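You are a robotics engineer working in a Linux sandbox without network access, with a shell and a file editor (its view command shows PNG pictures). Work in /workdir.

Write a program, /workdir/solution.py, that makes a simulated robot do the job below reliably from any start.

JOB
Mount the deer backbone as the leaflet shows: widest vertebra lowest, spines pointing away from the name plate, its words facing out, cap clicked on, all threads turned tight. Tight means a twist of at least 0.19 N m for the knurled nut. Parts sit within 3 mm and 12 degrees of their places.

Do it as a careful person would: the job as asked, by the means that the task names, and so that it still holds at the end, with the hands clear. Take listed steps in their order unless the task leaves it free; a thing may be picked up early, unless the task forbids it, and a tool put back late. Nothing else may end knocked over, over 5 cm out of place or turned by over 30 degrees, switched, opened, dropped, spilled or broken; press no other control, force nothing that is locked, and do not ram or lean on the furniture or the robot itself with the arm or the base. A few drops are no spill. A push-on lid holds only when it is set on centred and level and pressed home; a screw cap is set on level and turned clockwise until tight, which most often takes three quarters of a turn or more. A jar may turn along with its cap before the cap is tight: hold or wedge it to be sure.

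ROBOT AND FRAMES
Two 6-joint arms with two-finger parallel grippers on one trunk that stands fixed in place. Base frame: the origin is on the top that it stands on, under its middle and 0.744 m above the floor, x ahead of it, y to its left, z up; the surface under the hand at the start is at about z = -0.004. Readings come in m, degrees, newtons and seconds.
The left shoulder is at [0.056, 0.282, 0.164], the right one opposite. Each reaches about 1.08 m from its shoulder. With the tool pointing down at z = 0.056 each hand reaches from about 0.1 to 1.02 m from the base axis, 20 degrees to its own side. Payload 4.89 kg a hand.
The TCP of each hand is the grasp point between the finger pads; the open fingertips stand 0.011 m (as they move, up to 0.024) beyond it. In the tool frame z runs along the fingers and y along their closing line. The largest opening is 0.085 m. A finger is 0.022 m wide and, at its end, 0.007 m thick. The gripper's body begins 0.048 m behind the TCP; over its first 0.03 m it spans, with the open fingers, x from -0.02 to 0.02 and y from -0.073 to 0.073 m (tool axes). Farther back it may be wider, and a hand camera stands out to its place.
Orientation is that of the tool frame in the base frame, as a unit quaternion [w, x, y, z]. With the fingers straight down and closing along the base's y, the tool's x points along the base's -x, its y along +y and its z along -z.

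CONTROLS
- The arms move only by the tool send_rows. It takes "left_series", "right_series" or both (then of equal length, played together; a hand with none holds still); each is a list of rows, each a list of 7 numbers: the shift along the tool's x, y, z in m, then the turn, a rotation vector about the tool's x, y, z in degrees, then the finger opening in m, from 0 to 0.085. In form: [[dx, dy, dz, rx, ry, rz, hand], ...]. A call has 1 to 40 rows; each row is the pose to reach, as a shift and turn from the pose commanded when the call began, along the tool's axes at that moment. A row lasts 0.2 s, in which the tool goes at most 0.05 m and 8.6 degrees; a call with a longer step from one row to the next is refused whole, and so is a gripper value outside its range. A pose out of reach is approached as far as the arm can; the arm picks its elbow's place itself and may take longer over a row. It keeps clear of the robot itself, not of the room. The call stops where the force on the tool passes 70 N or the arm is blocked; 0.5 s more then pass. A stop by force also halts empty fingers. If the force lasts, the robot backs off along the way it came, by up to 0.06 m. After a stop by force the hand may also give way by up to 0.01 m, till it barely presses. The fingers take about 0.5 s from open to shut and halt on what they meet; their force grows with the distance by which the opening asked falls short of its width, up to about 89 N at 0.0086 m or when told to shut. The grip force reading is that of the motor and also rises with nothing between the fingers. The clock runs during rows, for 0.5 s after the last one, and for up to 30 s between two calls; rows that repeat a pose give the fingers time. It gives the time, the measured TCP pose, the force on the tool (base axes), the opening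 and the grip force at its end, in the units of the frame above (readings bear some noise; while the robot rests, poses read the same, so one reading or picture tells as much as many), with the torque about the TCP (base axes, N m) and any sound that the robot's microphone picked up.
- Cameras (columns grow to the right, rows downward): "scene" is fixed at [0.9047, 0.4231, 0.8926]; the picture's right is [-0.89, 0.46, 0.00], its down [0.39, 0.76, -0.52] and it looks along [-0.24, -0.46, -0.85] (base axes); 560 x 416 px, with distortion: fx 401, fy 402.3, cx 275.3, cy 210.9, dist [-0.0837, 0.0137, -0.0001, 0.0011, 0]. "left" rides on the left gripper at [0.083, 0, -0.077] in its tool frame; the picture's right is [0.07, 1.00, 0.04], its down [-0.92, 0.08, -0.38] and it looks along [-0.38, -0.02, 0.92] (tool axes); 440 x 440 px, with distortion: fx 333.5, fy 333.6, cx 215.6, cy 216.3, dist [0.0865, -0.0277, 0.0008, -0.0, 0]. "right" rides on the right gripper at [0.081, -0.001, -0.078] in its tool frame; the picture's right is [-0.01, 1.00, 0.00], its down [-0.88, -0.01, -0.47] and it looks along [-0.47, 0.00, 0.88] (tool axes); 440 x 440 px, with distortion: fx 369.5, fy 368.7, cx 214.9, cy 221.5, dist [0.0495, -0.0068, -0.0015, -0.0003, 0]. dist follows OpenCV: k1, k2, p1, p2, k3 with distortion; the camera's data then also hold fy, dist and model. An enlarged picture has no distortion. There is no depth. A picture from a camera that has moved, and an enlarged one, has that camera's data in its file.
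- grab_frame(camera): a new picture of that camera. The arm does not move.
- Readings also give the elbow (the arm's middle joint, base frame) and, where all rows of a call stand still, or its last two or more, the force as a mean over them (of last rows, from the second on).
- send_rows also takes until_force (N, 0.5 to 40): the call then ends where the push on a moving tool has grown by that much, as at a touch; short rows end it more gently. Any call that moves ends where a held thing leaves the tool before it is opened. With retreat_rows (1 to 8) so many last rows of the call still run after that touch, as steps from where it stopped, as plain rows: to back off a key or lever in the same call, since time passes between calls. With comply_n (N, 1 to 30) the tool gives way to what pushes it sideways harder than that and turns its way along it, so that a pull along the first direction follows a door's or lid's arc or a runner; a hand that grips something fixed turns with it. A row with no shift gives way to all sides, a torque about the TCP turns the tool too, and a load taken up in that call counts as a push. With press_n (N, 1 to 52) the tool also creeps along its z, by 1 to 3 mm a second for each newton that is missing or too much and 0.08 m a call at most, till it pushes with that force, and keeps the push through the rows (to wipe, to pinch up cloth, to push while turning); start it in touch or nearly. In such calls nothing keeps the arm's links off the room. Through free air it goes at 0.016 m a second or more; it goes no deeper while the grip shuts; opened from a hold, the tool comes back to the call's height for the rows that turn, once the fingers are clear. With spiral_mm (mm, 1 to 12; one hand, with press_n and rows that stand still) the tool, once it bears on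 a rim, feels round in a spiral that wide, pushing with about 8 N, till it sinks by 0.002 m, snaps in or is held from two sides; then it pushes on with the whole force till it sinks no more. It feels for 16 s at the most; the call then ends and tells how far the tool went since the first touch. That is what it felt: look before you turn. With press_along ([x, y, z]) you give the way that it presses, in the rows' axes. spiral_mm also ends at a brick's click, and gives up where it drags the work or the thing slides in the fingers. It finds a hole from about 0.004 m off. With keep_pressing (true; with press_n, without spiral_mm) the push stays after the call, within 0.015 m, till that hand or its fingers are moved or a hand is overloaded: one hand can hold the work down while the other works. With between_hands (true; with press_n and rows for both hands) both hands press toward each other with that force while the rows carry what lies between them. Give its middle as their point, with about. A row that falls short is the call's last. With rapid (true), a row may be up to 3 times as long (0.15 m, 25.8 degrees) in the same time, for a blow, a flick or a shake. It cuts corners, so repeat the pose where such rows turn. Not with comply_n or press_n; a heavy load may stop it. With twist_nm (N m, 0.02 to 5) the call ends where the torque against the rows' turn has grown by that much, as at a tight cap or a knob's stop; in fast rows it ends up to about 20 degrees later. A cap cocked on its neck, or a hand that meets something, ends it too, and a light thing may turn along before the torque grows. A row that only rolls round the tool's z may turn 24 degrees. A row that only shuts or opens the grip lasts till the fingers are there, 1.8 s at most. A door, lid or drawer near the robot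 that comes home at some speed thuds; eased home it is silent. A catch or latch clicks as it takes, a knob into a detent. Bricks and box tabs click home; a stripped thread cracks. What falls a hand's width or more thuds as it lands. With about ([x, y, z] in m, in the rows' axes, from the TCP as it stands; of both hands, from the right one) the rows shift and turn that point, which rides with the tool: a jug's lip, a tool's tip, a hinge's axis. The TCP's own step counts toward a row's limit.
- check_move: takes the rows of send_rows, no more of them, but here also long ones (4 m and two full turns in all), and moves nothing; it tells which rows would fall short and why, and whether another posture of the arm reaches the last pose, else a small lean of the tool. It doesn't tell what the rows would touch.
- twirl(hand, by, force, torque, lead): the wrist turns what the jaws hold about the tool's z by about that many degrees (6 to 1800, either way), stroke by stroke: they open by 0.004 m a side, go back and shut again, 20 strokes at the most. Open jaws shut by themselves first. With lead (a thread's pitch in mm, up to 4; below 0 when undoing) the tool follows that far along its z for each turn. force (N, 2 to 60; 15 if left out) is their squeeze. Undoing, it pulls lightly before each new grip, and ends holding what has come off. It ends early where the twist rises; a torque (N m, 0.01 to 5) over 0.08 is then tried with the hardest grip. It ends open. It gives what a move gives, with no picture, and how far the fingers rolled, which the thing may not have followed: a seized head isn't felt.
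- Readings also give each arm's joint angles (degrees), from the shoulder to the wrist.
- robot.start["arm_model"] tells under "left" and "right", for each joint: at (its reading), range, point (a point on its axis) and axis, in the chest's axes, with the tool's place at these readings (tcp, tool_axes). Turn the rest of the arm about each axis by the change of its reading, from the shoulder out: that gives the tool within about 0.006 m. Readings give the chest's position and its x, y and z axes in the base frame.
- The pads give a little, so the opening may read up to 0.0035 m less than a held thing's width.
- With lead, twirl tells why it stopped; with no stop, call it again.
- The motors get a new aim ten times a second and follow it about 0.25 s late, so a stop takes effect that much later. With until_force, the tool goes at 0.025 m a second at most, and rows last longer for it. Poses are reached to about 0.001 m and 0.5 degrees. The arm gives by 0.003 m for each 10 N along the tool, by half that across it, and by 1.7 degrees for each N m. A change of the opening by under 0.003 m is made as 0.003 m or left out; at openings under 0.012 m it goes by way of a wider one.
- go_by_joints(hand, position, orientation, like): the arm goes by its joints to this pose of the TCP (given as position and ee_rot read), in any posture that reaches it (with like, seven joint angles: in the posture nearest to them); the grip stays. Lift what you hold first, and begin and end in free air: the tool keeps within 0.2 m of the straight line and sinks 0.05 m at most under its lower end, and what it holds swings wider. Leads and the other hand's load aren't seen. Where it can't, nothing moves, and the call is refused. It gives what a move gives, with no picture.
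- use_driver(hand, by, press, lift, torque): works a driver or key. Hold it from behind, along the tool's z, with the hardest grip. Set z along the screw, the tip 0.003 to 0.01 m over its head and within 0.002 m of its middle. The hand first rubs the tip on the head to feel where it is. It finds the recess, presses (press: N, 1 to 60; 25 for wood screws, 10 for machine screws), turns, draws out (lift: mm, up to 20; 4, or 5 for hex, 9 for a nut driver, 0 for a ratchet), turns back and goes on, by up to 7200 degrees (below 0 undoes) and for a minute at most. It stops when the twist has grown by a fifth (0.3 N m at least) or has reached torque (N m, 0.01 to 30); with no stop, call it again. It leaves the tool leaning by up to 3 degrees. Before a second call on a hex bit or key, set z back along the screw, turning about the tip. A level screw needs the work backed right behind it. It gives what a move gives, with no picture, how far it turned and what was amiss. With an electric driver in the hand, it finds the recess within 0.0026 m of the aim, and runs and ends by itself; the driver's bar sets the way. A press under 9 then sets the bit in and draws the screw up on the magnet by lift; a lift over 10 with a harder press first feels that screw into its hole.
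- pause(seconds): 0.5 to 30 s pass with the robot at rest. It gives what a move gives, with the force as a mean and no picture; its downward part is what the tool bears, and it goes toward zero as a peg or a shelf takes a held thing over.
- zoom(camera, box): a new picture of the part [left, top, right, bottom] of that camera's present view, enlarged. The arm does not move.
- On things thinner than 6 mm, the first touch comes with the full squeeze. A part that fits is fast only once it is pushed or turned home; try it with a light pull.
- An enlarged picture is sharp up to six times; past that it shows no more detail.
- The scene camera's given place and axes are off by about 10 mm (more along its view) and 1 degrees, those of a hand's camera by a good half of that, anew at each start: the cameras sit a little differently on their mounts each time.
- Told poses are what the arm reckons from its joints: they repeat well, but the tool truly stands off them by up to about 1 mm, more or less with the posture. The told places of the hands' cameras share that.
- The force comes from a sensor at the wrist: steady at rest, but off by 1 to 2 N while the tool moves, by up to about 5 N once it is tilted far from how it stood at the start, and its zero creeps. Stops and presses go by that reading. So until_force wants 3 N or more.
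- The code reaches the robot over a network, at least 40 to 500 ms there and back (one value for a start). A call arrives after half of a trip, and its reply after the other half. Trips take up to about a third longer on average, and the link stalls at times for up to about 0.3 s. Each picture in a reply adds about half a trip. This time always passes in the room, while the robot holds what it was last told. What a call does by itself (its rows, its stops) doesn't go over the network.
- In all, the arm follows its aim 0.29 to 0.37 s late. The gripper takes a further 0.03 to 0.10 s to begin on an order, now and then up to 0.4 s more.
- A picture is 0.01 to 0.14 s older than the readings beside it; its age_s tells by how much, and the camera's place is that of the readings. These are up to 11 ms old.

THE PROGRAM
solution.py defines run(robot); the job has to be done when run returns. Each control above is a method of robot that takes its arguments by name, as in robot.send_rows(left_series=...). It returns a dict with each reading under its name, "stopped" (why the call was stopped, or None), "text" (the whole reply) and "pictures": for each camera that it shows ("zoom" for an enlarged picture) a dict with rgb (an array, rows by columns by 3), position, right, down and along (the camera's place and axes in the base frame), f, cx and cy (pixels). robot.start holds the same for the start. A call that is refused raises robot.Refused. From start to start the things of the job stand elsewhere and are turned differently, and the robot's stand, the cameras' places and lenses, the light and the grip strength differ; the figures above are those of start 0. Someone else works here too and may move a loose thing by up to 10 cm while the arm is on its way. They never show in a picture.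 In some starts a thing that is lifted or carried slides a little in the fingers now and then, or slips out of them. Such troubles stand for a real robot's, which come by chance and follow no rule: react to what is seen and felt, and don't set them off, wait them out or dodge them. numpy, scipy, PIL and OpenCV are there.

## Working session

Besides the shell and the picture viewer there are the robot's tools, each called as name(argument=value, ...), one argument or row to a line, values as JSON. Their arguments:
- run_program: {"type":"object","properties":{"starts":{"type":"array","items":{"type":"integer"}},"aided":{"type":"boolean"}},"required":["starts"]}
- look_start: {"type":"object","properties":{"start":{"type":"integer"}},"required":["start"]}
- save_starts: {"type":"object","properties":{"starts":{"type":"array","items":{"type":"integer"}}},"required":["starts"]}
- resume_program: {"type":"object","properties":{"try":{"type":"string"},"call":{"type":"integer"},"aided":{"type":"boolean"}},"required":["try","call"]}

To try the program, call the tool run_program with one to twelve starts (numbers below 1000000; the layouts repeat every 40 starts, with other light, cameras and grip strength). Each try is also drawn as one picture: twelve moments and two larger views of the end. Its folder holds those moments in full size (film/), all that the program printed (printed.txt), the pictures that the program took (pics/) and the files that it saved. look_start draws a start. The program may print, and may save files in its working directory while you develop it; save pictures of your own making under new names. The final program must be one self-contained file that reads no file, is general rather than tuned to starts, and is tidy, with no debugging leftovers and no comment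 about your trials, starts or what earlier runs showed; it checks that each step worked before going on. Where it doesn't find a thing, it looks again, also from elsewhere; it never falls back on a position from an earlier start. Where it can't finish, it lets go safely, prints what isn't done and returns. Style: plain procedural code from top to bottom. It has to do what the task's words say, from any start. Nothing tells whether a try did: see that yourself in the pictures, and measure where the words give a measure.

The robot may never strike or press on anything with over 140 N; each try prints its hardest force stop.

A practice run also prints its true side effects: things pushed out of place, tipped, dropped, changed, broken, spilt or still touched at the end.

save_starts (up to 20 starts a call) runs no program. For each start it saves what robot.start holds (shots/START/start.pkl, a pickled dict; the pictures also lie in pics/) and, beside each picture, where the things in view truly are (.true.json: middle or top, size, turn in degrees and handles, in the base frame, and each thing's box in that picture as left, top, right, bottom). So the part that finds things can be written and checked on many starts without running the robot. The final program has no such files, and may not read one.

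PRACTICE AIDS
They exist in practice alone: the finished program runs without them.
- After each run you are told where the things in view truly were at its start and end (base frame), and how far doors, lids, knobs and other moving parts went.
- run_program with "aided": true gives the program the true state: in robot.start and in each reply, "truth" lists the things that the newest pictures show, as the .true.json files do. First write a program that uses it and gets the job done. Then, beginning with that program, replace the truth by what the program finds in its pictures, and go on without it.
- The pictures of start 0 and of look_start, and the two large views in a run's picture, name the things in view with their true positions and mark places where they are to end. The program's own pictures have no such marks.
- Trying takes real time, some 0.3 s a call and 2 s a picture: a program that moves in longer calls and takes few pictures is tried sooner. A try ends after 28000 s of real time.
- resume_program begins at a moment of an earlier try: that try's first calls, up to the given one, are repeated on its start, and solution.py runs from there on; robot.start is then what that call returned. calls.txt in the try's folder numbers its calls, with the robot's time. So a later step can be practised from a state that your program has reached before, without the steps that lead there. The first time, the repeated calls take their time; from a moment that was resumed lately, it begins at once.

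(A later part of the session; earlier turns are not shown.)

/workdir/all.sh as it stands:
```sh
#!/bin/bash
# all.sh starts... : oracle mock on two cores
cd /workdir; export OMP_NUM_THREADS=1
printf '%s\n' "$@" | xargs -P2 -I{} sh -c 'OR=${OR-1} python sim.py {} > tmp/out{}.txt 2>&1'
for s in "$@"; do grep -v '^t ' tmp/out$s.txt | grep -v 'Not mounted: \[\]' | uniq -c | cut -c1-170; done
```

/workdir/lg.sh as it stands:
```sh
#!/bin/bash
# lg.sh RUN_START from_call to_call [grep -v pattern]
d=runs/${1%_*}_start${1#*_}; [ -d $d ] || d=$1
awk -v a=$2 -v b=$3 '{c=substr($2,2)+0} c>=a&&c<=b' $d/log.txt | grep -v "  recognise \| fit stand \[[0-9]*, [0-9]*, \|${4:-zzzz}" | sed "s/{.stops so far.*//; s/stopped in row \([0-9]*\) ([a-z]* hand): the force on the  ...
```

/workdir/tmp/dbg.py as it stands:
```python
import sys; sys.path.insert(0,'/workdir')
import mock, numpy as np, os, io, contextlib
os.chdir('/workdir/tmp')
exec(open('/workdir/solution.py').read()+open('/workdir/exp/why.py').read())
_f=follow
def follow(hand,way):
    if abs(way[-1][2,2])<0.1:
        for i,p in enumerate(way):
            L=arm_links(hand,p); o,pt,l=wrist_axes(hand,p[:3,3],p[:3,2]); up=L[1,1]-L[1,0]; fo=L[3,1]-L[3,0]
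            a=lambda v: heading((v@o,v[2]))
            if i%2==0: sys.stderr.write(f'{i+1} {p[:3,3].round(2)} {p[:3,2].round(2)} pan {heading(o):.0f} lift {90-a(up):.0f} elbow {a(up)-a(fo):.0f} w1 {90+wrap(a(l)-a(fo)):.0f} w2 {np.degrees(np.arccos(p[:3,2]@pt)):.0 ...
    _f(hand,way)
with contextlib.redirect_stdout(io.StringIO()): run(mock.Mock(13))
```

```bash
cd /workdir && for s in 8 50 11 14; do echo "== $s"; a=$(grep " tighten_nut" runs/018_start$s/log.txt | head -1 | awk '{print substr($2,2)}'); b=$(grep "= tighten_nut" runs/018_start$s/log.txt | tail -1 | awk '{print substr($2,2)}'); echo $a $b; ./lg.sh 018_$s $a $b | grep -A100 "twist.*stopped" | grep " \. " | sed 's/.* \. [lr] [0-9]* //; s/stopped in.*/STOP/; s/ l1[0-9.]*>//; s/G [0-9.]* //' | awk 'NR<=9 || NR%3==0' | head -26; done
```

```text
== 8
442 504
{'twist_nm': 0.1} <279.1 71.5 241.3 y-91.1 g21.9/24.9 F [-0.3, -1.0, 0.0] Q -0.11 STOP
<279.4 72.5 241.3 y-90.1 g34.9/34.5 F [0.3, -0.8, -0.3] Q -0.01 
<279.4 72.5 241.2 y-54.9 g34.9/34.5 F [1.0, -0.3, -1.9] Q -0.03 
<279.3 72.3 241.3 y-55.0 g17.9/25.2 F [1.2, -0.6, -1.2] Q -0.01 
<279.4 72.3 241.3 y-55.0 g17.9/25.2 F [0.0, 0.0, 3.5] Q -0.02 
<279.4 72.3 241.3 y-55.1 g17.9/25.2 F [-0.6, 0.6, 8.7] Q -0.04 
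<279.4 72.2 241.2 y-55.1 g17.9/25.2 F [-2.2, 1.2, 13.8] Q -0.05 
<279.4 72.2 241.2 y-55.0 g17.9/25.2 F [-2.4, 1.4, 16.1] Q -0.04 
<279.5 72.2 241.2 y-60.7 g17.9/25.2 F [-3.0, 3.0, 17.2] Q 0.13 
<279.8 72.5 240.9 y-78.6 g17.9/25.2 F [0.0, 0.5, 17.0] Q 0.2 
<279.9 72.5 240.7 y-92.1 g17.9/24.9 F [-0.4, 0.5, 17.5] Q 0.27 
<279.3 72.5 241.8 y-91.8 g45.9/45.9 F [-0.3, -1.1, 0.1] Q -0.02 
== 50
545 598
{'twist_nm': 0.1} <568.4 -117.0 251.3 y98.9 g23.2/27.3 F [0.3, -0.7, -0.9] Q -0.04 STOP
<568.4 -117.0 251.3 y100.0 g36.2/36.3 F [0.8, -0.7, -0.4] Q 0.04 
<568.5 -116.7 251.2 y1.9 g36.2/36.3 F [0.4, -1.0, -0.1] Q 0.03 
<568.5 -116.7 251.3 y1.9 g19.2/26.9 F [0.7, -1.3, -0.3] Q 0.02 
<568.5 -116.7 251.3 y1.9 g19.2/26.9 F [0.4, -1.5, 4.3] Q 0.02 
<568.6 -116.6 251.3 y1.8 g19.2/26.9 F [-0.6, -1.5, 8.6] Q 0.02 
<568.6 -116.6 251.3 y1.8 g19.2/26.9 F [-1.7, -2.0, 13.2] Q 0.01 
<568.6 -116.6 251.3 y1.8 g19.2/26.9 F [-2.4, -2.1, 17.3] Q 0.01 
<569.0 -116.6 250.7 y-3.9 g19.2/26.5 F [-2.5, -2.3, 14.5] Q 0.15 
<569.2 -116.6 250.2 y-21.6 g19.2/26.0 F [-1.0, -0.2, 14.3] Q 0.32 
<569.4 -116.8 250.0 y-31.6 g19.2/26.5 F [0.9, -1.6, 13.7] Q 0.37 
<568.6 -116.8 251.4 y-31.3 g47.2/47.3 F [0.5, -1.6, -0.9] Q 0.03 
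== 11
442 581
{'twist_nm': 0.1} <547.0 -46.2 241.8 y9.5 g22.1/25.2 F [-0.3, -0.2, 0.1] Q -0.14 STOP
<547.0 -46.2 241.8 y9.8 g35.1/35.6 F [0.0, -0.5, -0.3] Q 0.0 
<547.2 -46.2 241.6 y-48.4 g35.1/35.6 F [-0.8, -0.1, -0.2] Q 0.0 
<547.1 -46.1 241.7 y-48.5 g18.1/25.2 F [-0.5, -0.3, -0.4] Q 0.01 
<547.1 -46.1 241.7 y-48.5 g18.1/25.2 F [-1.3, 0.2, 3.9] Q 0.0 
<547.1 -46.1 241.7 y-48.5 g18.1/25.2 F [-2.2, 0.9, 7.9] Q 0.02 
<547.1 -46.1 241.7 y-48.5 g18.1/25.2 F [-2.5, 1.5, 11.8] Q 0.01 
<547.1 -46.1 241.5 y-48.5 g18.1/25.2 F [-3.0, 1.4, 15.4] Q -0.02 
<547.1 -46.3 240.9 y-48.6 g18.1/25.2 F [-2.9, 1.5, 16.5] Q -0.02 
<547.2 -46.6 239.3 y-59.9 g18.1/25.2 F [1.0, -0.9, 13.1] Q 0.16 
<547.1 -46.8 237.8 y-78.0 g18.1/25.6 F [0.5, -0.5, 11.2] Q 0.03 
<546.9 -47.0 237.2 y-96.3 g18.1/25.6 F [-1.8, 1.0, 9.9] Q 0.04 
<546.8 -47.0 237.1 y-114.2 g18.1/25.6 F [-1.3, 1.8, 9.9] Q 0.04 
<546.7 -46.9 237.0 y-132.4 g18.1/25.6 F [-1.5, 0.8, 10.4] Q 0.05 
<546.7 -46.8 236.9 y-150.2 g18.1/25.6 F [-1.6, 2.1, 9.5] Q 0.04 
<546.7 -46.7 236.8 y-168.2 g18.1/25.6 F [-1.2, 1.9, 10.8] Q 0.07 
<547.0 -46.4 236.2 y174.0 g18.1/25.6 F [-0.7, 0.7, 7.9] Q 0.05 
<547.2 -46.5 235.9 y155.8 g18.1/26.0 F [-1.2, 1.2, 8.7] Q 0.06 
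<547.3 -46.5 235.1 y137.8 g18.1/26.0 F [-0.7, 0.7, 6.3] Q 0.08 
<547.6 -46.4 235.0 y119.7 g18.1/26.0 F [2.7, -1.9, 6.1] Q 0.0 
<547.2 -46.2 234.6 y101.9 g18.1/25.6 F [-1.4, 0.0, 6.1] Q 0.08 
<546.8 -46.7 234.7 y83.9 g18.1/25.2 F [0.3, -1.1, 5.9] Q 0.11 
<547.3 -47.0 234.7 y66.2 g18.1/25.2 F [-0.7, 0.9, 6.7] Q 0.14 
<547.1 -46.6 234.5 y48.2 g18.1/24.8 F [-0.3, -0.5, 6.8] Q 0.21 
<547.4 -46.4 234.5 y30.3 g18.1/25.2 F [-0.8, 0.5, 6.0] Q 0.21 
<546.9 -45.9 234.7 y18.4 g18.1/25.2 F [-0.7, 0.9, 6.5] Q -0.05 
== 14
420 483
{'twist_nm': 0.1} <264.3 -25.0 242.7 y97.5 g22.8/26.4 F [-0.2, 0.8, 0.1] Q -0.09 STOP
<264.3 -25.0 242.7 y97.9 g35.8/35.5 F [-0.3, -0.2, 0.2] Q 0.0 
<264.4 -25.0 242.5 y-65.3 g35.8/35.5 F [-0.1, -0.4, 0.0] Q 0.02 
<264.3 -25.1 242.6 y-65.5 g18.8/26.4 F [-0.2, -0.2, 0.0] Q 0.02 
<264.3 -25.1 242.6 y-65.5 g18.8/26.4 F [-0.6, 0.3, 5.0] Q 0.03 
<264.3 -25.1 242.6 y-65.6 g18.8/26.4 F [-0.7, 1.7, 9.5] Q 0.03 
<264.4 -25.1 242.6 y-65.6 g18.8/26.4 F [-1.6, 2.5, 14.2] Q 0.0 
<264.4 -25.1 242.6 y-65.6 g18.8/26.4 F [-2.6, 3.1, 19.2] Q -0.01 
<264.1 -25.6 242.0 y-71.0 g18.8/26.0 F [-1.8, 2.1, 17.1] Q 0.11 
<264.2 -25.9 241.6 y-89.0 g18.8/25.6 F [0.2, 0.9, 16.0] Q 0.23 
<264.5 -25.4 241.2 y-106.6 g18.8/26.0 F [-0.4, -1.8, 16.0] Q 0.32 
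<263.8 -25.3 241.2 y-108.4 g18.8/26.0 F [0.4, -0.4, -3.1] Q 0.05 
```

```bash
cd /workdir && cat /sys/fs/cgroup/memory.events 2>/dev/null | tr '\n' ' '; dmesg 2>/dev/null | grep -i "oom\|killed" | tail -3 | cut -c1-200; pgrep -f sim.py; ./lg.sh 018_11 442 581 "fit stand" | sed 's/^ [0-9.]* //; s/stopped in.*/STOP/; s/ l1[0-9.]*>//; s/{.twist_nm.: 0.1}/T/' | grep -v "g35.1/" | awk '!/g18.1/ || NR%3==0' | cut -c1-110
```

```text
22746
22747
24166
24167
32153
c442 fit nut [176] <547.2 -46.5 221.4 y94.5 l0.0> -> <547.5 -46.6 219.4 y94.1 l0.1> [0.6]
c442 = is_seated True
c442 = try_mounting None
c442 tighten_nut
c442 hover_over_rod 0.0351 0.0450 -164.0000
c443 . r 4 <359.7 -285.2 384.5 y-111.5 g69.2/69.2 G 0.0 F [0.1, -0.7, 0.2] Q 0.02 
c444 . l 23 <546.6 -46.4 288.4 y-48.3 g85.0/85.2 G 0.0 F [-0.5, -0.4, -0.4] Q -0.01 
c444 measure_stand left [0.5472, -0.0465, 0.2282] 0.0250
c446 = measure_stand None
c446 = hover_over_rod left
c450 . l 1 <547.1 -46.2 242.7 y-48.4 g22.1/26.0 G 17.8 F [0.3, 0.5, 0.6] Q 0.0 
c451 . l 16 T <547.2 -46.0 242.1 y-16.1 g22.1/26.0 G 17.0 F [0.3, 0.6, -0.2] Q -0.01 
c455 . l 1 <546.8 -46.6 242.7 y-48.0 g22.1/26.0 G 17.4 F [-0.2, 0.6, 0.0] Q 0.0 
c456 . l 16 T <546.8 -46.8 241.9 y-16.2 g22.1/26.0 G 17.0 F [0.3, 0.2, -0.8] Q -0.02 
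c460 . l 1 <547.3 -46.4 243.2 y-48.4 g22.1/26.0 G 17.8 F [-1.7, -1.1, 1.9] Q 0.0 
c461 . l 16 T <547.3 -46.5 242.6 y-16.4 g22.1/26.0 G 17.7 F [-0.6, -0.2, -0.1] Q -0.02 
c465 . l 1 <547.5 -46.4 242.4 y-48.3 g22.1/26.0 G 16.8 F [-0.6, 0.8, -0.6] Q -0.02 
c466 . l 16 T <547.6 -46.2 241.7 y-16.3 g22.1/26.0 G 16.8 F [0.5, -0.3, -2.6] Q -0.02 
c470 . l 1 <547.2 -46.1 242.7 y-48.1 g22.1/26.0 G 17.5 F [-0.9, -0.5, -0.1] Q 0.0 
c471 . l 16 T <546.8 -46.1 241.9 y-16.0 g22.1/26.0 G 17.6 F [-0.1, 0.5, -3.1] Q -0.02 
c475 . l 1 <547.0 -45.9 242.4 y-48.5 g22.1/26.0 G 17.5 F [-0.5, 0.0, -0.6] Q 0.0 
c476 . l 16 T <547.0 -46.2 241.8 y9.5 g22.1/25.2 G 16.2 F [-0.3, -0.2, 0.1] Q -0.14 STOP
c479 bear_down left 18 -0.2000 0.0030
c482 . l 1 <547.1 -46.1 241.7 y-48.5 g18.1/25.2 G 23.6 F [-2.5, 1.5, 11.8] Q 0.01 
c485 . l 1 <547.2 -46.4 240.5 y-48.6 g18.1/25.2 G 24.1 F [-2.9, 1.8, 17.4] Q -0.03 
c485 = bear_down None
c487 . l 3 <547.2 -46.6 239.3 y-59.9 g18.1/25.2 G 23.1 F [1.0, -0.9, 13.1] Q 0.16 
c490 . l 3 <547.1 -46.8 237.8 y-78.0 g18.1/25.6 G 23.5 F [0.5, -0.5, 11.2] Q 0.03 
c493 . l 3 <546.9 -47.0 237.2 y-96.3 g18.1/25.6 G 23.5 F [-1.8, 1.0, 9.9] Q 0.04 
c496 . l 3 <546.8 -47.0 237.1 y-114.2 g18.1/25.6 G 23.9 F [-1.3, 1.8, 9.9] Q 0.04 
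c499 . l 3 <546.7 -46.9 237.0 y-132.4 g18.1/25.6 G 23.1 F [-1.5, 0.8, 10.4] Q 0.05 
c502 . l 3 <546.7 -46.8 236.9 y-150.2 g18.1/25.6 G 23.4 F [-1.6, 2.1, 9.5] Q 0.04 
c505 . l 3 <546.7 -46.7 236.8 y-168.2 g18.1/25.6 G 24.0 F [-1.2, 1.9, 10.8] Q 0.07 
c508 . l 3 <547.0 -46.4 236.2 y174.0 g18.1/25.6 G 24.4 F [-0.7, 0.7, 7.9] Q 0.05 
c511 . l 3 <547.2 -46.5 235.9 y155.8 g18.1/26.0 G 24.4 F [-1.2, 1.2, 8.7] Q 0.06 
c514 . l 3 <547.3 -46.5 235.1 y137.8 g18.1/26.0 G 23.8 F [-0.7, 0.7, 6.3] Q 0.08 
c517 . l 3 <547.6 -46.4 235.0 y119.7 g18.1/26.0 G 23.8 F [2.7, -1.9, 6.1] Q 0.0 
c520 . l 3 <547.2 -46.2 234.6 y101.9 g18.1/25.6 G 23.9 F [-1.4, 0.0, 6.1] Q 0.08 
c523 . l 3 <546.8 -46.7 234.7 y83.9 g18.1/25.2 G 22.6 F [0.3, -1.1, 5.9] Q 0.11 
c526 . l 3 <547.3 -47.0 234.7 y66.2 g18.1/25.2 G 23.0 F [-0.7, 0.9, 6.7] Q 0.14 
c529 . l 3 <547.1 -46.6 234.5 y48.2 g18.1/24.8 G 22.8 F [-0.3, -0.5, 6.8] Q 0.21 
c532 . l 3 <547.4 -46.4 234.5 y30.3 g18.1/25.2 G 22.5 F [-0.8, 0.5, 6.0] Q 0.21 
c535 . l 3 <546.9 -45.9 234.7 y18.4 g18.1/25.2 G 22.6 F [-0.7, 0.9, 6.5] Q -0.05 
c537 . l 1 <547.4 -46.4 238.3 y18.5 g46.1/46.4 G 0.0 F [-0.5, -0.2, -1.1] Q -0.01 
c538 . l 3 <547.1 -46.3 287.2 y18.5 g46.1/46.4 G 0.2 F [0.3, 0.2, -0.7] Q -0.02 
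c538 = tighten_nut None
c538 tighten_nut
c538 hover_over_rod 0.0351 0.0450 -164.0000
c538 search stand
c539 . l 4 <508.8 -59.5 384.4 y20.3 g85.0/85.2 G 0.1 F [0.9, 1.0, 0.8] Q -0.04 
c540 scan view179 [0.5472, -0.0464, 0.0051] [stand]
c541 = recognise [[0.6258 stand3 <548.3 -45.7 5.2 y24.6 l0.0>]]
c541 = scan None
c541 = search [view179]
c542 . r 5 <387.9 -425.2 384.4 y-136.6 g69.2/69.2 G 0.1 F [0.5, -0.3, -0.1] Q 0.03 
c543 . l 22 <530.5 -51.9 331.9 y-179.8 g85.0/85.2 G 0.1 F [0.0, -0.4, 0.2] Q 0.01 
c544 . l 19 <547.9 -45.7 288.3 y-48.0 g85.0/85.2 G 0.0 F [-0.2, 0.3, -0.9] Q 0.0 
c544 measure_stand left [0.5483, -0.0457, 0.2282] 0.0250
c546 = measure_stand None
c546 = hover_over_rod left
c550 . l 1 <548.2 -45.0 242.6 y-48.5 g22.1/26.0 G 17.9 F [-0.4, 0.0, 0.5] Q 0.02 
c551 . l 16 T <548.2 -45.1 242.5 y-49.0 g22.1/25.6 G 16.5 F [-0.9, 0.0, -0.6] Q -0.09 STOP
c554 . l 1 <548.2 -45.1 242.6 y-47.9 g18.1/25.6 G 29.2 F [-0.7, 0.9, 0.6] Q 0.0 
c554 bear_down left 18 -0.1000 0.0030
c556 . l 1 <548.2 -45.1 242.6 y-47.9 g18.1/25.6 G 28.7 F [-2.0, 1.6, 8.6] Q 0.01 
c559 . l 1 <548.2 -45.1 242.4 y-47.6 g18.1/25.6 G 29.3 F [-3.2, 2.9, 18.2] Q 0.08 
c559 = bear_down None
c561 . l 3 <548.5 -45.5 239.1 y-59.8 g18.1/26.0 G 29.3 F [1.0, -1.3, 9.8] Q 0.02 
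c564 . l 3 <548.5 -45.5 237.3 y-77.7 g18.1/25.2 G 28.2 F [-1.6, 0.3, 7.3] Q 0.09 
c567 . l 3 <548.4 -45.4 236.8 y-95.8 g18.1/25.2 G 27.8 F [-0.8, 0.5, 5.2] Q 0.1 
c570 . l 3 <548.6 -45.4 236.8 y-113.8 g18.1/25.2 G 28.0 F [-1.7, 0.2, 5.8] Q 0.1 
c573 . l 3 <548.2 -45.2 236.8 y-131.7 g18.1/25.2 G 27.7 F [-1.5, 0.2, 6.7] Q 0.09 
c576 . l 3 <548.7 -45.0 236.7 y-145.3 g18.1/25.2 G 28.3 F [-0.8, 0.1, 6.3] Q 0.29 
c579 . l 1 <548.9 -45.0 238.9 y-144.8 g46.1/46.0 G 0.1 F [-0.2, 0.1, -0.2] Q 0.01 
c580 . l 3 <547.8 -45.4 287.6 y-144.8 g46.1/46.0 G 0.1 F [-0.6, 0.2, -0.7] Q -0.02 
c580 measure_nut left
c581 fit nut [183] <548.2 -45.2 214.9 y24.5 l0.0> -> <548.1 -45.2 215.7 y24.5 l0.0> [0.62]
c581 = measure_nut 0.0008
c581 = tighten_nut None
c581 try_mounting cap
c581 search stand
```

```bash
cd /workdir && ps -eo pid,etimes,times,rss,stat,cmd | grep -v "ps -eo\|\[" | cut -c1-150 | tail -14; cat > mx.sh <<'E'
#!/bin/bash
for s in "$@"; do [ -f tmp/out$s.txt ] && { t=$(grep -v "SIM\|is mounted\|Not done\|^t \|START\|MIX" tmp/out$s.txt | uniq -c | sed 's/Trouble: //; s/  */ /g' | tr '\n' '|' | cut -c1-230); grep -q START tmp/out$s.txt || t="$t UNFINISHED"; [ -n "$t" ] && echo $s $(grep MIX tmp/out$s.txt) $(grep -o " on [0-9]*" tmp/out$s.txt) "$t"; }; done
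E
chmod +x mx.sh; ./mx.sh $(seq 100 159); ls -la --time-style=full-iso tmp/out1??.txt | awk '{print substr($7,1,5)}' | tr '\n' ' '
```

```text
    1   31405      148 14220 S<Ll /process_api --firecracker-init --addr 0.0.0.0:2024 --max-ws-buffer-size 32768 --block-local-connections --log-vsock
  446   31402        3  1160 Sl   line_io_tools/binary_backend --uid 1000 --gid 1000 --startup-timeout 60 --env {"AWS_CA_BUNDLE": "/etc/ssl/certs/ca-c
  448   31402        0  3724 Ss   bash /dev/fd/3
22746    6677        0  4224 S    sh -c OR=${OR-1} python sim.py 113 > tmp/out113.txt 2>&1
24166      17        0  4212 S    sh -c OR=${OR-1} python sim.py 156 > tmp/out156.txt 2>&1
24205       0        0  3460 S    bash /dev/fd/3
24206       0        0  3036 S    bash /dev/fd/3
24210       0        0  3336 S    cut -c1-150
24211       0        0  3344 S    tail -14
32146    8176        0   520 S    /bin/bash ./all.sh 102 103 104 105 106 107 108 109 110 111 112 113 114 115 116 117 118 119 120 121 122 123 124 125 1
32153    8176        0  1152 S    xargs -P2 -I{} sh -c OR=${OR-1} python sim.py {} > tmp/out{}.txt 2>&1
100 MIX 14 15 2 stand [271. 15.] -32 on 12  9 no hand can take the cap where it lies|
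102 MIX 8 3 10 stand [340. -44.] -157 on 14  3 there is no free way to the leaflet|
113  UNFINISHED
116 MIX 4 3 9 stand [363. 138.] -177 on 13  8 no hand can take the name plate where it lies|
120 MIX 6 16 4 stand [335. -77.] -152 on 13  7 no hand can take the name plate where it lies|
123 MIX 0 12 11 stand [537. -47.] 63 on 12  9 no hand can take the cap where it lies|
125 MIX 8 16 1 stand [443. 1.] 36 on 14  3 there is no free way to the leaflet|
139 MIX 8 7 14 stand [489. -40.] -18 on 14  3 there is no free way to the leaflet|
148 MIX 1 12 8 stand [281. 65.] 139 on 12  9 no hand can take the cap where it lies|
156  UNFINISHED
21:55 21:55 21:56 21:56 21:57 21:57 21:58 21:58 22:17 22:17 22:20 22:19 22:20 22:20 22:22 22:22 22:41 22:42 22:47 22:49 23:12 23:14 23:15 23:17 23:18 23:19 23:20 23:22 23:23 23:25 23:26 23:27 23:32 23:34 23:35 23:37 23:38 23:41 23:43 23:45 23:47 23:53 23:54 23:57 23:59 00:00 00:02 00:03 00:04 00:06 00:07 00:08 00:09 00:10 00:10 00:11 00:11 
```

```bash
cd /workdir; ps aux | grep -E "sim.py|all.sh" | grep -v grep; tail -n 5 tmp/s113/log.txt 2>/dev/null; cat tmp/out113.txt | tail; pkill -f all.sh; pkill -f sim.py; sleep 1; ps aux | grep -E "sim.py|all.sh" | grep -v grep; wc src/*.py; free -m
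```

```text
agent    22746  0.0  0.1   5260  4224 ?        S    Jan04   0:00 sh -c OR=${OR-1} python sim.py 113 > tmp/out113.txt 2>&1
agent    24166  0.0  0.1   5260  4212 ?        S    00:11   0:00 sh -c OR=${OR-1} python sim.py 156 > tmp/out156.txt 2>&1
agent    32146  0.0  0.0   5260   520 ?        S    Jan04   0:00 /bin/bash ./all.sh 102 103 104 105 106 107 108 109 110 111 112 113 114 115 116 117 118 119 120 121 122 123 124 125 126 127 128 129 130 131 132 133 134 135 136 137 138 139 140 141 142 143 144 145 146 147 148 149 150 151 152 153 154 155 156 157 158 159
agent    32153  0.0  0.0   3660  1152 ?        S    Jan04   0:00 xargs -P2 -I{} sh -c OR=${OR-1} python sim.py {} > tmp/out{}.txt 2>&1
  734.3 c482   TROUBLE the hand cannot get over the name plate
  734.3 c482 try_mounting name plate
  734.3 c482   make_plan name plate
  734.3 c482     = make_plan {cost=0.3191 hand=left grasp={pose=<0.0 -5.4 33.9 y-90.0 l155.0> width=0.0556 gap=0.0686 cost=0.0000 final=True} spin=0} cpu 0.1
  734.3 c482   look_closely left name plate 162.0952
agent    32146  0.0  0.0      0     0 ?        Z    Jan04   0:00 [all.sh] <defunct>
  103   322  2631 src/a_base.py
  189  1189  8620 src/b_things.py
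  359  2228 17453 src/c_arm.py
   74   415  3596 src/d_look.py
  175  1311 10588 src/e_fit.py
  198  1410 10772 src/f_find.py
  223  1320 10995 src/g_survey.py
  165  1266  9292 src/h_plan.py
   92   618  5128 src/i_leaflet.py
  387  2197 18023 src/j_work.py
 1965 12276 97098 total
               total        used        free      shared  buff/cache   available
Mem:            3984         377        2747          13        1100        3607
Swap:              0           0           0
```

```bash
cd /workdir; cat src/j_work.py
```

```text
# ---------------------------------------------------------------- picking up and setting down

SQUEEZE = 5 * MM


def is_holding(hand):
    return opening(hand) > state['gap'][hand] + 1.5 * MM


def view_radius(part):
    return max(size(part)) / 2 + 0.02


def look_closely(hand, part, azimuth):
    """Find the part anew from above, and the board's edge if it lies near."""
    point, radius = centre(part), view_radius(part) + 0.005
    state['gap'][hand] = WIDE_OPEN
    if part['kind'] == 'plate' and lean(part['pose'][:3, 2]) < 45:
        front = heading(-part['pose'][:3, 1]) + np.array([0, -15, 15, -30, 30, -45, 45])
        view = (look(hand, point, radius, 0.25, (30,), front[:3]) or look(hand, point, radius, 0.25, (30, 22), front)
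                or look(hand, point, radius, 0.42, (30, 22), front))
    else:
        view = (look(hand, point, radius, 0.23, (0,), (azimuth,)) or look(hand, point, radius, 0.23)
                or look(hand, point, radius, 0.42))
    if view is None:
        raise Trouble(f"the hand cannot get over the {part['name']}")
    if beyond_board(point) > -0.02:
        things['board']['pose'] = refit_board([take(hand)], 0.004)
    score, pose = best_fit(part, [part['pose']], view, 0.008, 1)
    lose(part)
    note([(score, part, pose)] + recognise([part['kind']], view, project(view, point)))
    if part['pose'] is None:
        raise Trouble(f"the {part['name']} is not where it was")
    return view


def measure_hold(hand, part, guess):
    """The part's pose in the tool's frame, from a picture of it between the fingers; None if it isn't seen there."""
    radius = max(size(part)[0 if part['kind'] == 'plate' else 1:]) / 2 + 0.013
    view = take(hand, centre(part, tool(hand) @ guess), radius)
    view['told'] = inverse(view['tool']) @ view['told']
    pose, support = fit(part, guess, [view], (3 * MM, 1 * MM, 2 * MM, 6, 8, 6), 0.007)
    pose, support = fit(part, pose, [view], (3 * MM, 1 * MM, 2 * MM, 6, 8, 6))
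    if support[0] < 0.35:
        return None
    if part['name'] in STACK and np.degrees(np.linalg.norm(pose[:3, 2] - guess[:3, 2])) < 2:
        level = shift(*(centre(part, pose) - centre(part, guess))) @ guess
        pose, support = fit(part, level, [view], (2 * MM, 1 * MM, 1 * MM, 0, 0, 6))
    return pose


def pick_up(hand, part, grasp, top_view):
    """Take the part and lift it. Gives its pose in the tool's frame."""
    state['gap'][hand] = grasp['gap']
    travel_to(hand, above(part['pose'] @ grasp['pose'], 0.06))
    pose, support = settle(part, part['pose'], [top_view, take(hand, centre(part), view_radius(part))], 0.004)
    if support[1] < 0.4:
        lose(part)
        raise Trouble(f"the {part['name']} is not where it was")
    part['pose'], goal = pose, pose @ grasp['pose']
    if clearance(hand, goal, grasp['gap'], obstacles(part['name'])) < 0.3 * MM or floor_room(part, pose, grasp, MM) < 0.3 * MM:
        raise Trouble(f"there is no room for the fingers round the {part['name']}")
    pinpoint(hand, above(goal, 0.035))
    slide(hand, above(goal, 5 * MM), 0.004, until_force=4)['stopped'] or slide(hand, goal, 0.0015, until_force=4)
    if apart(tool(hand), goal)[0] > 3 * MM:
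        raise Trouble(f"the fingers met something on their way to the {part['name']}")
    expected = inverse(tool(hand)) @ pose
    held = measure_hold(hand, part, expected)
    if held is None or np.linalg.norm(centre(part, held) - centre(part, expected)) > 4 * MM:
        raise Trouble(f"the {part['name']} has moved")
    set_gap(hand, grasp['width'] - SQUEEZE)
    if not is_holding(hand) or opening(hand) > grasp['width'] + 3 * MM:
        raise Trouble(f"the fingers did not close on the {part['name']} properly")
    held = shift(y=-centre(part, held)[1] + centre(part, inverse(grasp['pose']))[1]) @ held
    points = cloud_of(part, held)[:, :3]
    state['load'][hand] = np.array([points.min(0), points.max(0)])
    lose(part)
    if slide(hand, above(goal, 0.06), 0.015)['stopped'] or not is_holding(hand):
        raise Trouble(f"the {part['name']} did not come along")
    return held


def let_go(hand, gap, rise):
    set_gap(hand, gap)
    state['load'][hand] = None
    slide(hand, above(state['aim'][hand], rise), 0.02)


def lower(hand, goal):
    """Go down to the goal and a little past it, or till the load touches."""
    if not slide(hand, shift(z=5 * MM) @ goal, 0.004, until_force=4)['stopped']:
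        slide(hand, shift(z=-12 * MM) @ goal, 0.6 * MM, until_force=3)


def set_down(hand, part, grasp, held, rest):
    travel_to(hand, shift(z=0.04) @ rest @ inverse(held))
    seen = measure_hold(hand, part, held)
    lower(hand, rest @ inverse(held if seen is None else seen))
    put(part, rest)
    let_go(hand, grasp['gap'], 0.06)


def set_aside(hand, part, grasp):
    """Put down a part that could not be mounted: in a free place if one can be reached, else right below the hand."""
    cloud = obstacles()
    goals = [shift(z=0.05) @ rest @ grasp['pose'] for place in free_rests(part, tool(hand)[:3, 3]) for rest in place
             if strain(hand, picking_poses(rest, grasp), grasp['gap'], cloud) < 3]
    try:
        travel(hand, sorted(goals, key=lambda goal: effort(hand, goal)))
    finally:
        lose(part, tool(hand) @ inverse(grasp['pose']))
        lower(hand, shift(z=state['board_z'] + 0.025 - tool(hand)[2, 3]) @ state['aim'][hand])
        let_go(hand, grasp['gap'], 0.06)


# ---------------------------------------------------------------- mounting

def measure_stand(hand, point, radius, others=()):
    """Fit the stand to pictures of its slate and of the place that matters now, which has the last word."""
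    stand, others = things['stand'], riders(things['stand']['pose']) + list(others)
    pose = upright([*stand['pose'][:2, 3], state['stand_z'][hand]], heading(stand['pose'][:3, 0]))
    views = [take(hand, point, radius), take(hand, pose[:3, 3] + 0.02 * EZ, 0.1)]
    pose, support = fit(stand, pose, views, (5 * MM, 5 * MM, 0.4 * MM, 0, 0, 4), 0.01, others)
    if support.max() < 0.4:
        lose(stand)
        raise Trouble('the stand is not where it was')
    pose, support = fit(stand, pose, views[:1], (1 * MM, 1 * MM, 0.3 * MM, 0, 0, 0.3), 0.0, others)
    put(stand, pose)


def measure_nut(hand, others=()):
    """Place the stand by the nut on its rod. Gives how far the nut is above its seat."""
    nut, stand, below = things['nut'], things['stand'], (things[STACK[-2]], things[STACK[-2]]['pose'])
    view = take(hand, rod_tip() - 0.012 * EZ, 0.032)
    pose, support = fit(nut, nut['pose'], [view], (2 * MM, 2 * MM, 2 * MM, 0, 0, 0), 0.008, [(stand, stand['pose']), below, *others])
    if support[0] < 0.3:
        lose(stand)
        raise Trouble('the stand is not where it was')
    offset = pose[:3, 3] - nut['pose'][:3, 3]
    put(stand, shift(*offset[:2]) @ stand['pose'])
    return offset[2]


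def line_up(hand, part, held, spin):
    """Measure the part in the hand and its goal. Gives the tool's pose at the entry, and the part's in the tool."""
    travel_to(hand, spying(part, things['stand']['pose'] @ entry(part) @ turn(EZ, spin) @ inverse(held)))
    held, rise = measure_hold(hand, part, held), 0.0
    if held is None:
        raise Trouble(f"the {part['name']} does not sit right between the fingers")
    in_hand = [(part, tool(hand) @ held)]
    if part['kind'] == 'cap':
        rise = measure_nut(hand, in_hand)
    elif part['kind'] == 'plate':
        measure_stand(hand, (things['stand']['pose'] @ entry(part))[:3, 3], 0.05, in_hand)
    else:
        measure_stand(hand, rod_tip() - 0.015 * EZ, 0.025, in_hand)
    return shift(z=rise) @ things['stand']['pose'] @ entry(part) @ turn(EZ, spin) @ inverse(held), held


def thread(hand, part, grasp, held, goal):
    """Take the part down from its entry and open the fingers. Tells whether it is off the hand."""
    way, push = way_down(part, inverse(held)), {'plate': 10, 'nut': 6, 'cap': 6}.get(part['kind'], 3.5)
    slide(hand, shift(z=0.012) @ goal, 0.015)
    pinpoint(hand, shift(z=2.5 * MM) @ goal, 0.3 * MM)
    if not slide(hand, shift(z=-6 * MM) @ goal, 0.8 * MM, until_force=push)['stopped']:
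        slide(hand, shift(z=-way - 2 * MM * (part['name'] not in STACK)) @ goal, min(3 * MM, way / 9), until_force=6)
    if not is_holding(hand):
        return True
    seen = held if part['kind'] == 'cap' else measure_hold(hand, part, held)
    if seen is None or apart(held, seen)[1] > 12:
        return False
    height = (tool(hand) @ seen)[2, 3]
    if (goal @ held)[2, 3] - height < min(0.6 * way, 0.02):
        return False
    set_gap(hand, grasp['gap'])
    if height > (things['stand']['pose'] @ seat(part))[2, 3] + 0.015:
        hanging = measure_hold(hand, part, seen)
        if hanging is not None and apart(hanging, seen)[0] < 3 * MM:
            set_gap(hand, grasp['width'] - SQUEEZE)
            return not is_holding(hand)
    return True


def insert(hand, part, grasp, held, spin):
    """Put the part on the rod or into the slot, feeling for the opening if it doesn't go in at once."""
    for x, y in ((0, 0), (0, 0), (0, 1), (0, -1), (1, 0), (-1, 0)):
        goal, held = line_up(hand, part, held, spin)
        goal = shift(*things['stand']['pose'][:3, :2] @ [x, y] * (0.9 if part['kind'] == 'plate' else 1.5) * MM) @ goal
        try:
            if thread(hand, part, grasp, held, goal):
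                state['load'][hand], state['gap'][hand] = None, grasp['gap']
                return
        finally:
            slide(hand, shift(z=goal[2, 3] + 0.02 - tool(hand)[2, 3]) @ state['aim'][hand], 0.004 if is_holding(hand) else 0.02)
    raise Trouble(f"the {part['name']} would not go on")


def is_seated(hand, part):
    """Whether the part is seen in its place: from where the hand is or else from some side."""
    stand = things['stand']
    pose = stand['pose'] @ seat(part) @ shift(z=NUT_THREAD * (part['kind'] == 'nut'))
    others = [(stand, stand['pose'])] + [rider for rider in riders(stand['pose']) if rider[0] is not part]
    point, radius, front = centre(part, pose), view_radius(part), heading(-pose[:3, 1])
    sides = (look(hand, point, radius, 0.25, (50, 35), front + side + np.arange(-45, 46, 15)) for side in (0, 120, 240))
    for view in filter(None, itertools.chain([take(hand, point, radius)], sides)):
        found, support = fit(part, pose, [view], (0.7 * MM, 0.7 * MM, 3 * MM, 1, 1, 4), 0.004, others)
        if support[0] > 0.42 and apart(found, pose)[0] < 3 * MM:
            return True
    return False


def try_mounting(part):
    """One try at a part. It may only get as far as a better place on the board."""
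    if things['stand']['pose'] is None:
        search('stand')
    if part['pose'] is None:
        search(part['name'])
    plan = make_plan(part)
    hand = plan['hand'] if plan else min(state['stand_z'], key=lambda hand: -SIDE[hand] * centre(part)[1])
    if plan and hinders(things['leaflet']['pose'], hand, plan['poses']):
        refuge = leaflet_refuge(plan)
        return part['movable'].clear() if refuge is None else move_leaflet(refuge)
    if hand not in state['stand_z']:
        calibrate(hand)
    view = look_closely(hand, part, heading(plan['poses'][0][:3, 0]) if plan else 0)
    plan = make_plan(part)
    if plan is None:
        raise Trouble(f"no hand can take the {part['name']} where it lies")
    if plan['hand'] != hand or hinders(things['leaflet']['pose'], hand, plan['poses']):
        return
    grasp = plan['grasp']
    try:
        held = pick_up(hand, part, grasp, view)
        if 'rest' in plan:
            return set_down(hand, part, grasp, held, plan['rest'])
        insert(hand, part, grasp, held, plan['spin'])
    except Trouble:
        part['failed'].append((hand, grasp['pose']))
        if state['load'][hand] is not None and is_holding(hand):
            set_aside(hand, part, grasp)
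        else:
            if state['load'][hand] is not None:
                lose(part, tool(hand) @ inverse(grasp['pose']))
            let_go(hand, grasp['gap'], 0.06)
        raise
    if not is_seated(hand, part):
        lose(part, things['stand']['pose'] @ seat(part))
        raise Trouble(f"the {part['name']} is not seen in its place")
    part['mounted'], part['pose'] = True, things['stand']['pose'] @ seat(part)


def persist(step, record, key, tries):
    """Repeat a step till it has noted under this key that it worked. Tells whether it did."""
    for _ in range(tries):
        try:
            step()
        except Trouble as trouble:
            print('Trouble:', trouble)
        if record.get(key):
            return True
    return False


# ---------------------------------------------------------------- tightening the nut and clicking the cap on

def over_rod(hand, z, roll):
    return rolled_pose(hand, np.r_[rod_tip()[:2], z], -EZ, roll)


def hover_over_rod(gap, height, roll):
    """Bring the nearest hand that can work there over the rod, and measure the stand. Gives that hand."""
    if things['stand']['pose'] is None:
        search('stand')
    for hand in sorted(state['stand_z'], key=lambda hand: np.linalg.norm(tool(hand)[:3, 3] - rod_tip())):
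        state['gap'][hand] = WIDE_OPEN
        if not hinders(things['leaflet']['pose'], hand, [over_rod(hand, rod_tip()[2], 0)]) and travel(
                hand, [over_rod(hand, rod_tip()[2] + height, roll)]):
            measure_stand(hand, rod_tip() - 0.015 * EZ, 0.025)
            state['gap'][hand] = gap
            return hand
    raise Trouble('no hand can get over the rod')


def twist(hand):
    return state['read'][hand + '_ft_torque'][2]


def has_clicked():
    return 'click' in state['heard'] or 'snap' in state['heard']


def bear_down(hand, newtons, free_force, way):
    """Press down till the hand pushes so hard, has sunk this way or hears a click."""
    floor, clicked = tool(hand)[2, 3] - way, has_clicked()
    for _ in range(60):
        missing = newtons - (force(hand)[2] - free_force)
        if missing < 1 or tool(hand)[2, 3] < floor or has_clicked() != clicked:
            break
        aim = shift(z=-np.clip(GIVE * missing, 0.8 * MM, 2 * MM)) @ state['aim'][hand]
        if slide(hand, aim)['stopped']:
            break
        state['aim'][hand] = aim


def tighten_nut():
    """Spin the nut down stroke by stroke, then bear on it, so that the stand stays put, and turn it tight."""
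    nut, end = things['nut'], ROLL_LIMIT - 7
    width = size(nut)[0]
    hand = hover_over_rod(width + 9 * MM, 0.045, -end)
    z = things['stand']['pose'][2, 3] + seat(nut)[2, 3] + 4 * MM + fingertip(width)
    try:
        pinpoint(hand, over_rod(hand, z + 0.025, -end))
        if slide(hand, over_rod(hand, z, -end), 0.004, until_force=4)['stopped']:
            raise Trouble('the fingers met something on their way to the nut')
        for _ in range(16):
            pinpoint(hand, over_rod(hand, z, -end))
            set_gap(hand, width - 4 * MM)
            if not is_holding(hand):
                raise Trouble('the nut is not between the fingers')
            seated = roll_by(hand, 2 * end, twist_nm=0.1)['stopped']
            set_gap(hand, width + 9 * MM)
            roll_by(hand, -end - wrist_roll(hand, tool(hand)))
            if seated:
                break
        free_force, free_twist = force(hand)[2], twist(hand)
        set_gap(hand, width - 8 * MM)
        level = state['aim'][hand][2, 3]
        bear_down(hand, 18, free_force, 3 * MM)
        twists = [0.0]
        while len(twists) < 50 and min(twists[-2:]) < TIGHT:
            roll_by(hand, 6 if twists[-1] < TIGHT else 2)
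            twists.append(abs(twist(hand) - free_twist))
        roll_by(hand, -1)
        slide(hand, shift(z=level - state['aim'][hand][2, 3]) @ state['aim'][hand], 0.003)
    finally:
        let_go(hand, width + 0.02, 0.045)
    nut['tight'] = min(twists[-2:]) >= TIGHT and abs(measure_nut(hand)) < 2.5 * MM
    state['heard'] = ''
    lose(things['stand'])


def click_cap():
    """Press the cap home with the tip of a shut finger."""
    cap = things['cap']
    hand = hover_over_rod(0.0, 0.06, 0)
    measure_nut(hand, [(cap, cap['pose'])])
    top = cap['pose'][2, 3] + size(cap)[2] + fingertip(0)
    set_gap(hand, 0.0)
    try:
        pinpoint(hand, over_rod(hand, top + 8 * MM, 0) @ shift(y=3.5 * MM))
        free_force = force(hand)[2]
        slide(hand, shift(z=-0.02) @ state['aim'][hand], 1.5 * MM, until_force=4)
        bear_down(hand, 58, free_force, 0.012)
        bear_down(hand, 15, free_force, 2 * MM)
    finally:
        slide(hand, shift(z=0.06) @ state['aim'][hand], 0.008)
    set_gap(hand, WIDE_OPEN)
    cap['clicked'] = has_clicked() and is_seated(hand, cap)


# ---------------------------------------------------------------- the job

def put_leaflet_back():
    leaflet = things['leaflet']
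    measure_leaflet()
    if apart(leaflet['pose'], leaflet['home'])[0] > 0.02:
        move_leaflet(leaflet['home'])
    leaflet['back'] = apart(leaflet['pose'], leaflet['home'])[0] <= 0.02


def run(robot):
    wake_up(robot)
    nut, cap, leaflet = things['nut'], things['cap'], things['leaflet']
    if persist(survey, state, 'surveyed', 1):
        for part in map(things.get, PARTS):
            if not persist(functools.partial(try_mounting, part), part, 'mounted', 9):
                break
            if part is nut and not persist(tighten_nut, nut, 'tight', 3):
                break
            if part is cap:
                persist(click_cap, cap, 'clicked', 3)
        persist(put_leaflet_back, leaflet, 'back', 3)
    persist(stand_back, state, 'clear', 2)
    undone = [f'the {name} is not mounted' for name in PARTS if not things[name]['mounted']]
    undone += [words for done, words in ((nut.get('tight'), 'the nut is not tight'), (cap.get('clicked'), 'the cap has not clicked'),
                                         (leaflet.get('back'), 'the leaflet was not seen back in its place')) if not done]
    print('Not done: ' + '; '.join(undone) if undone else 'The backbone is mounted.')
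```

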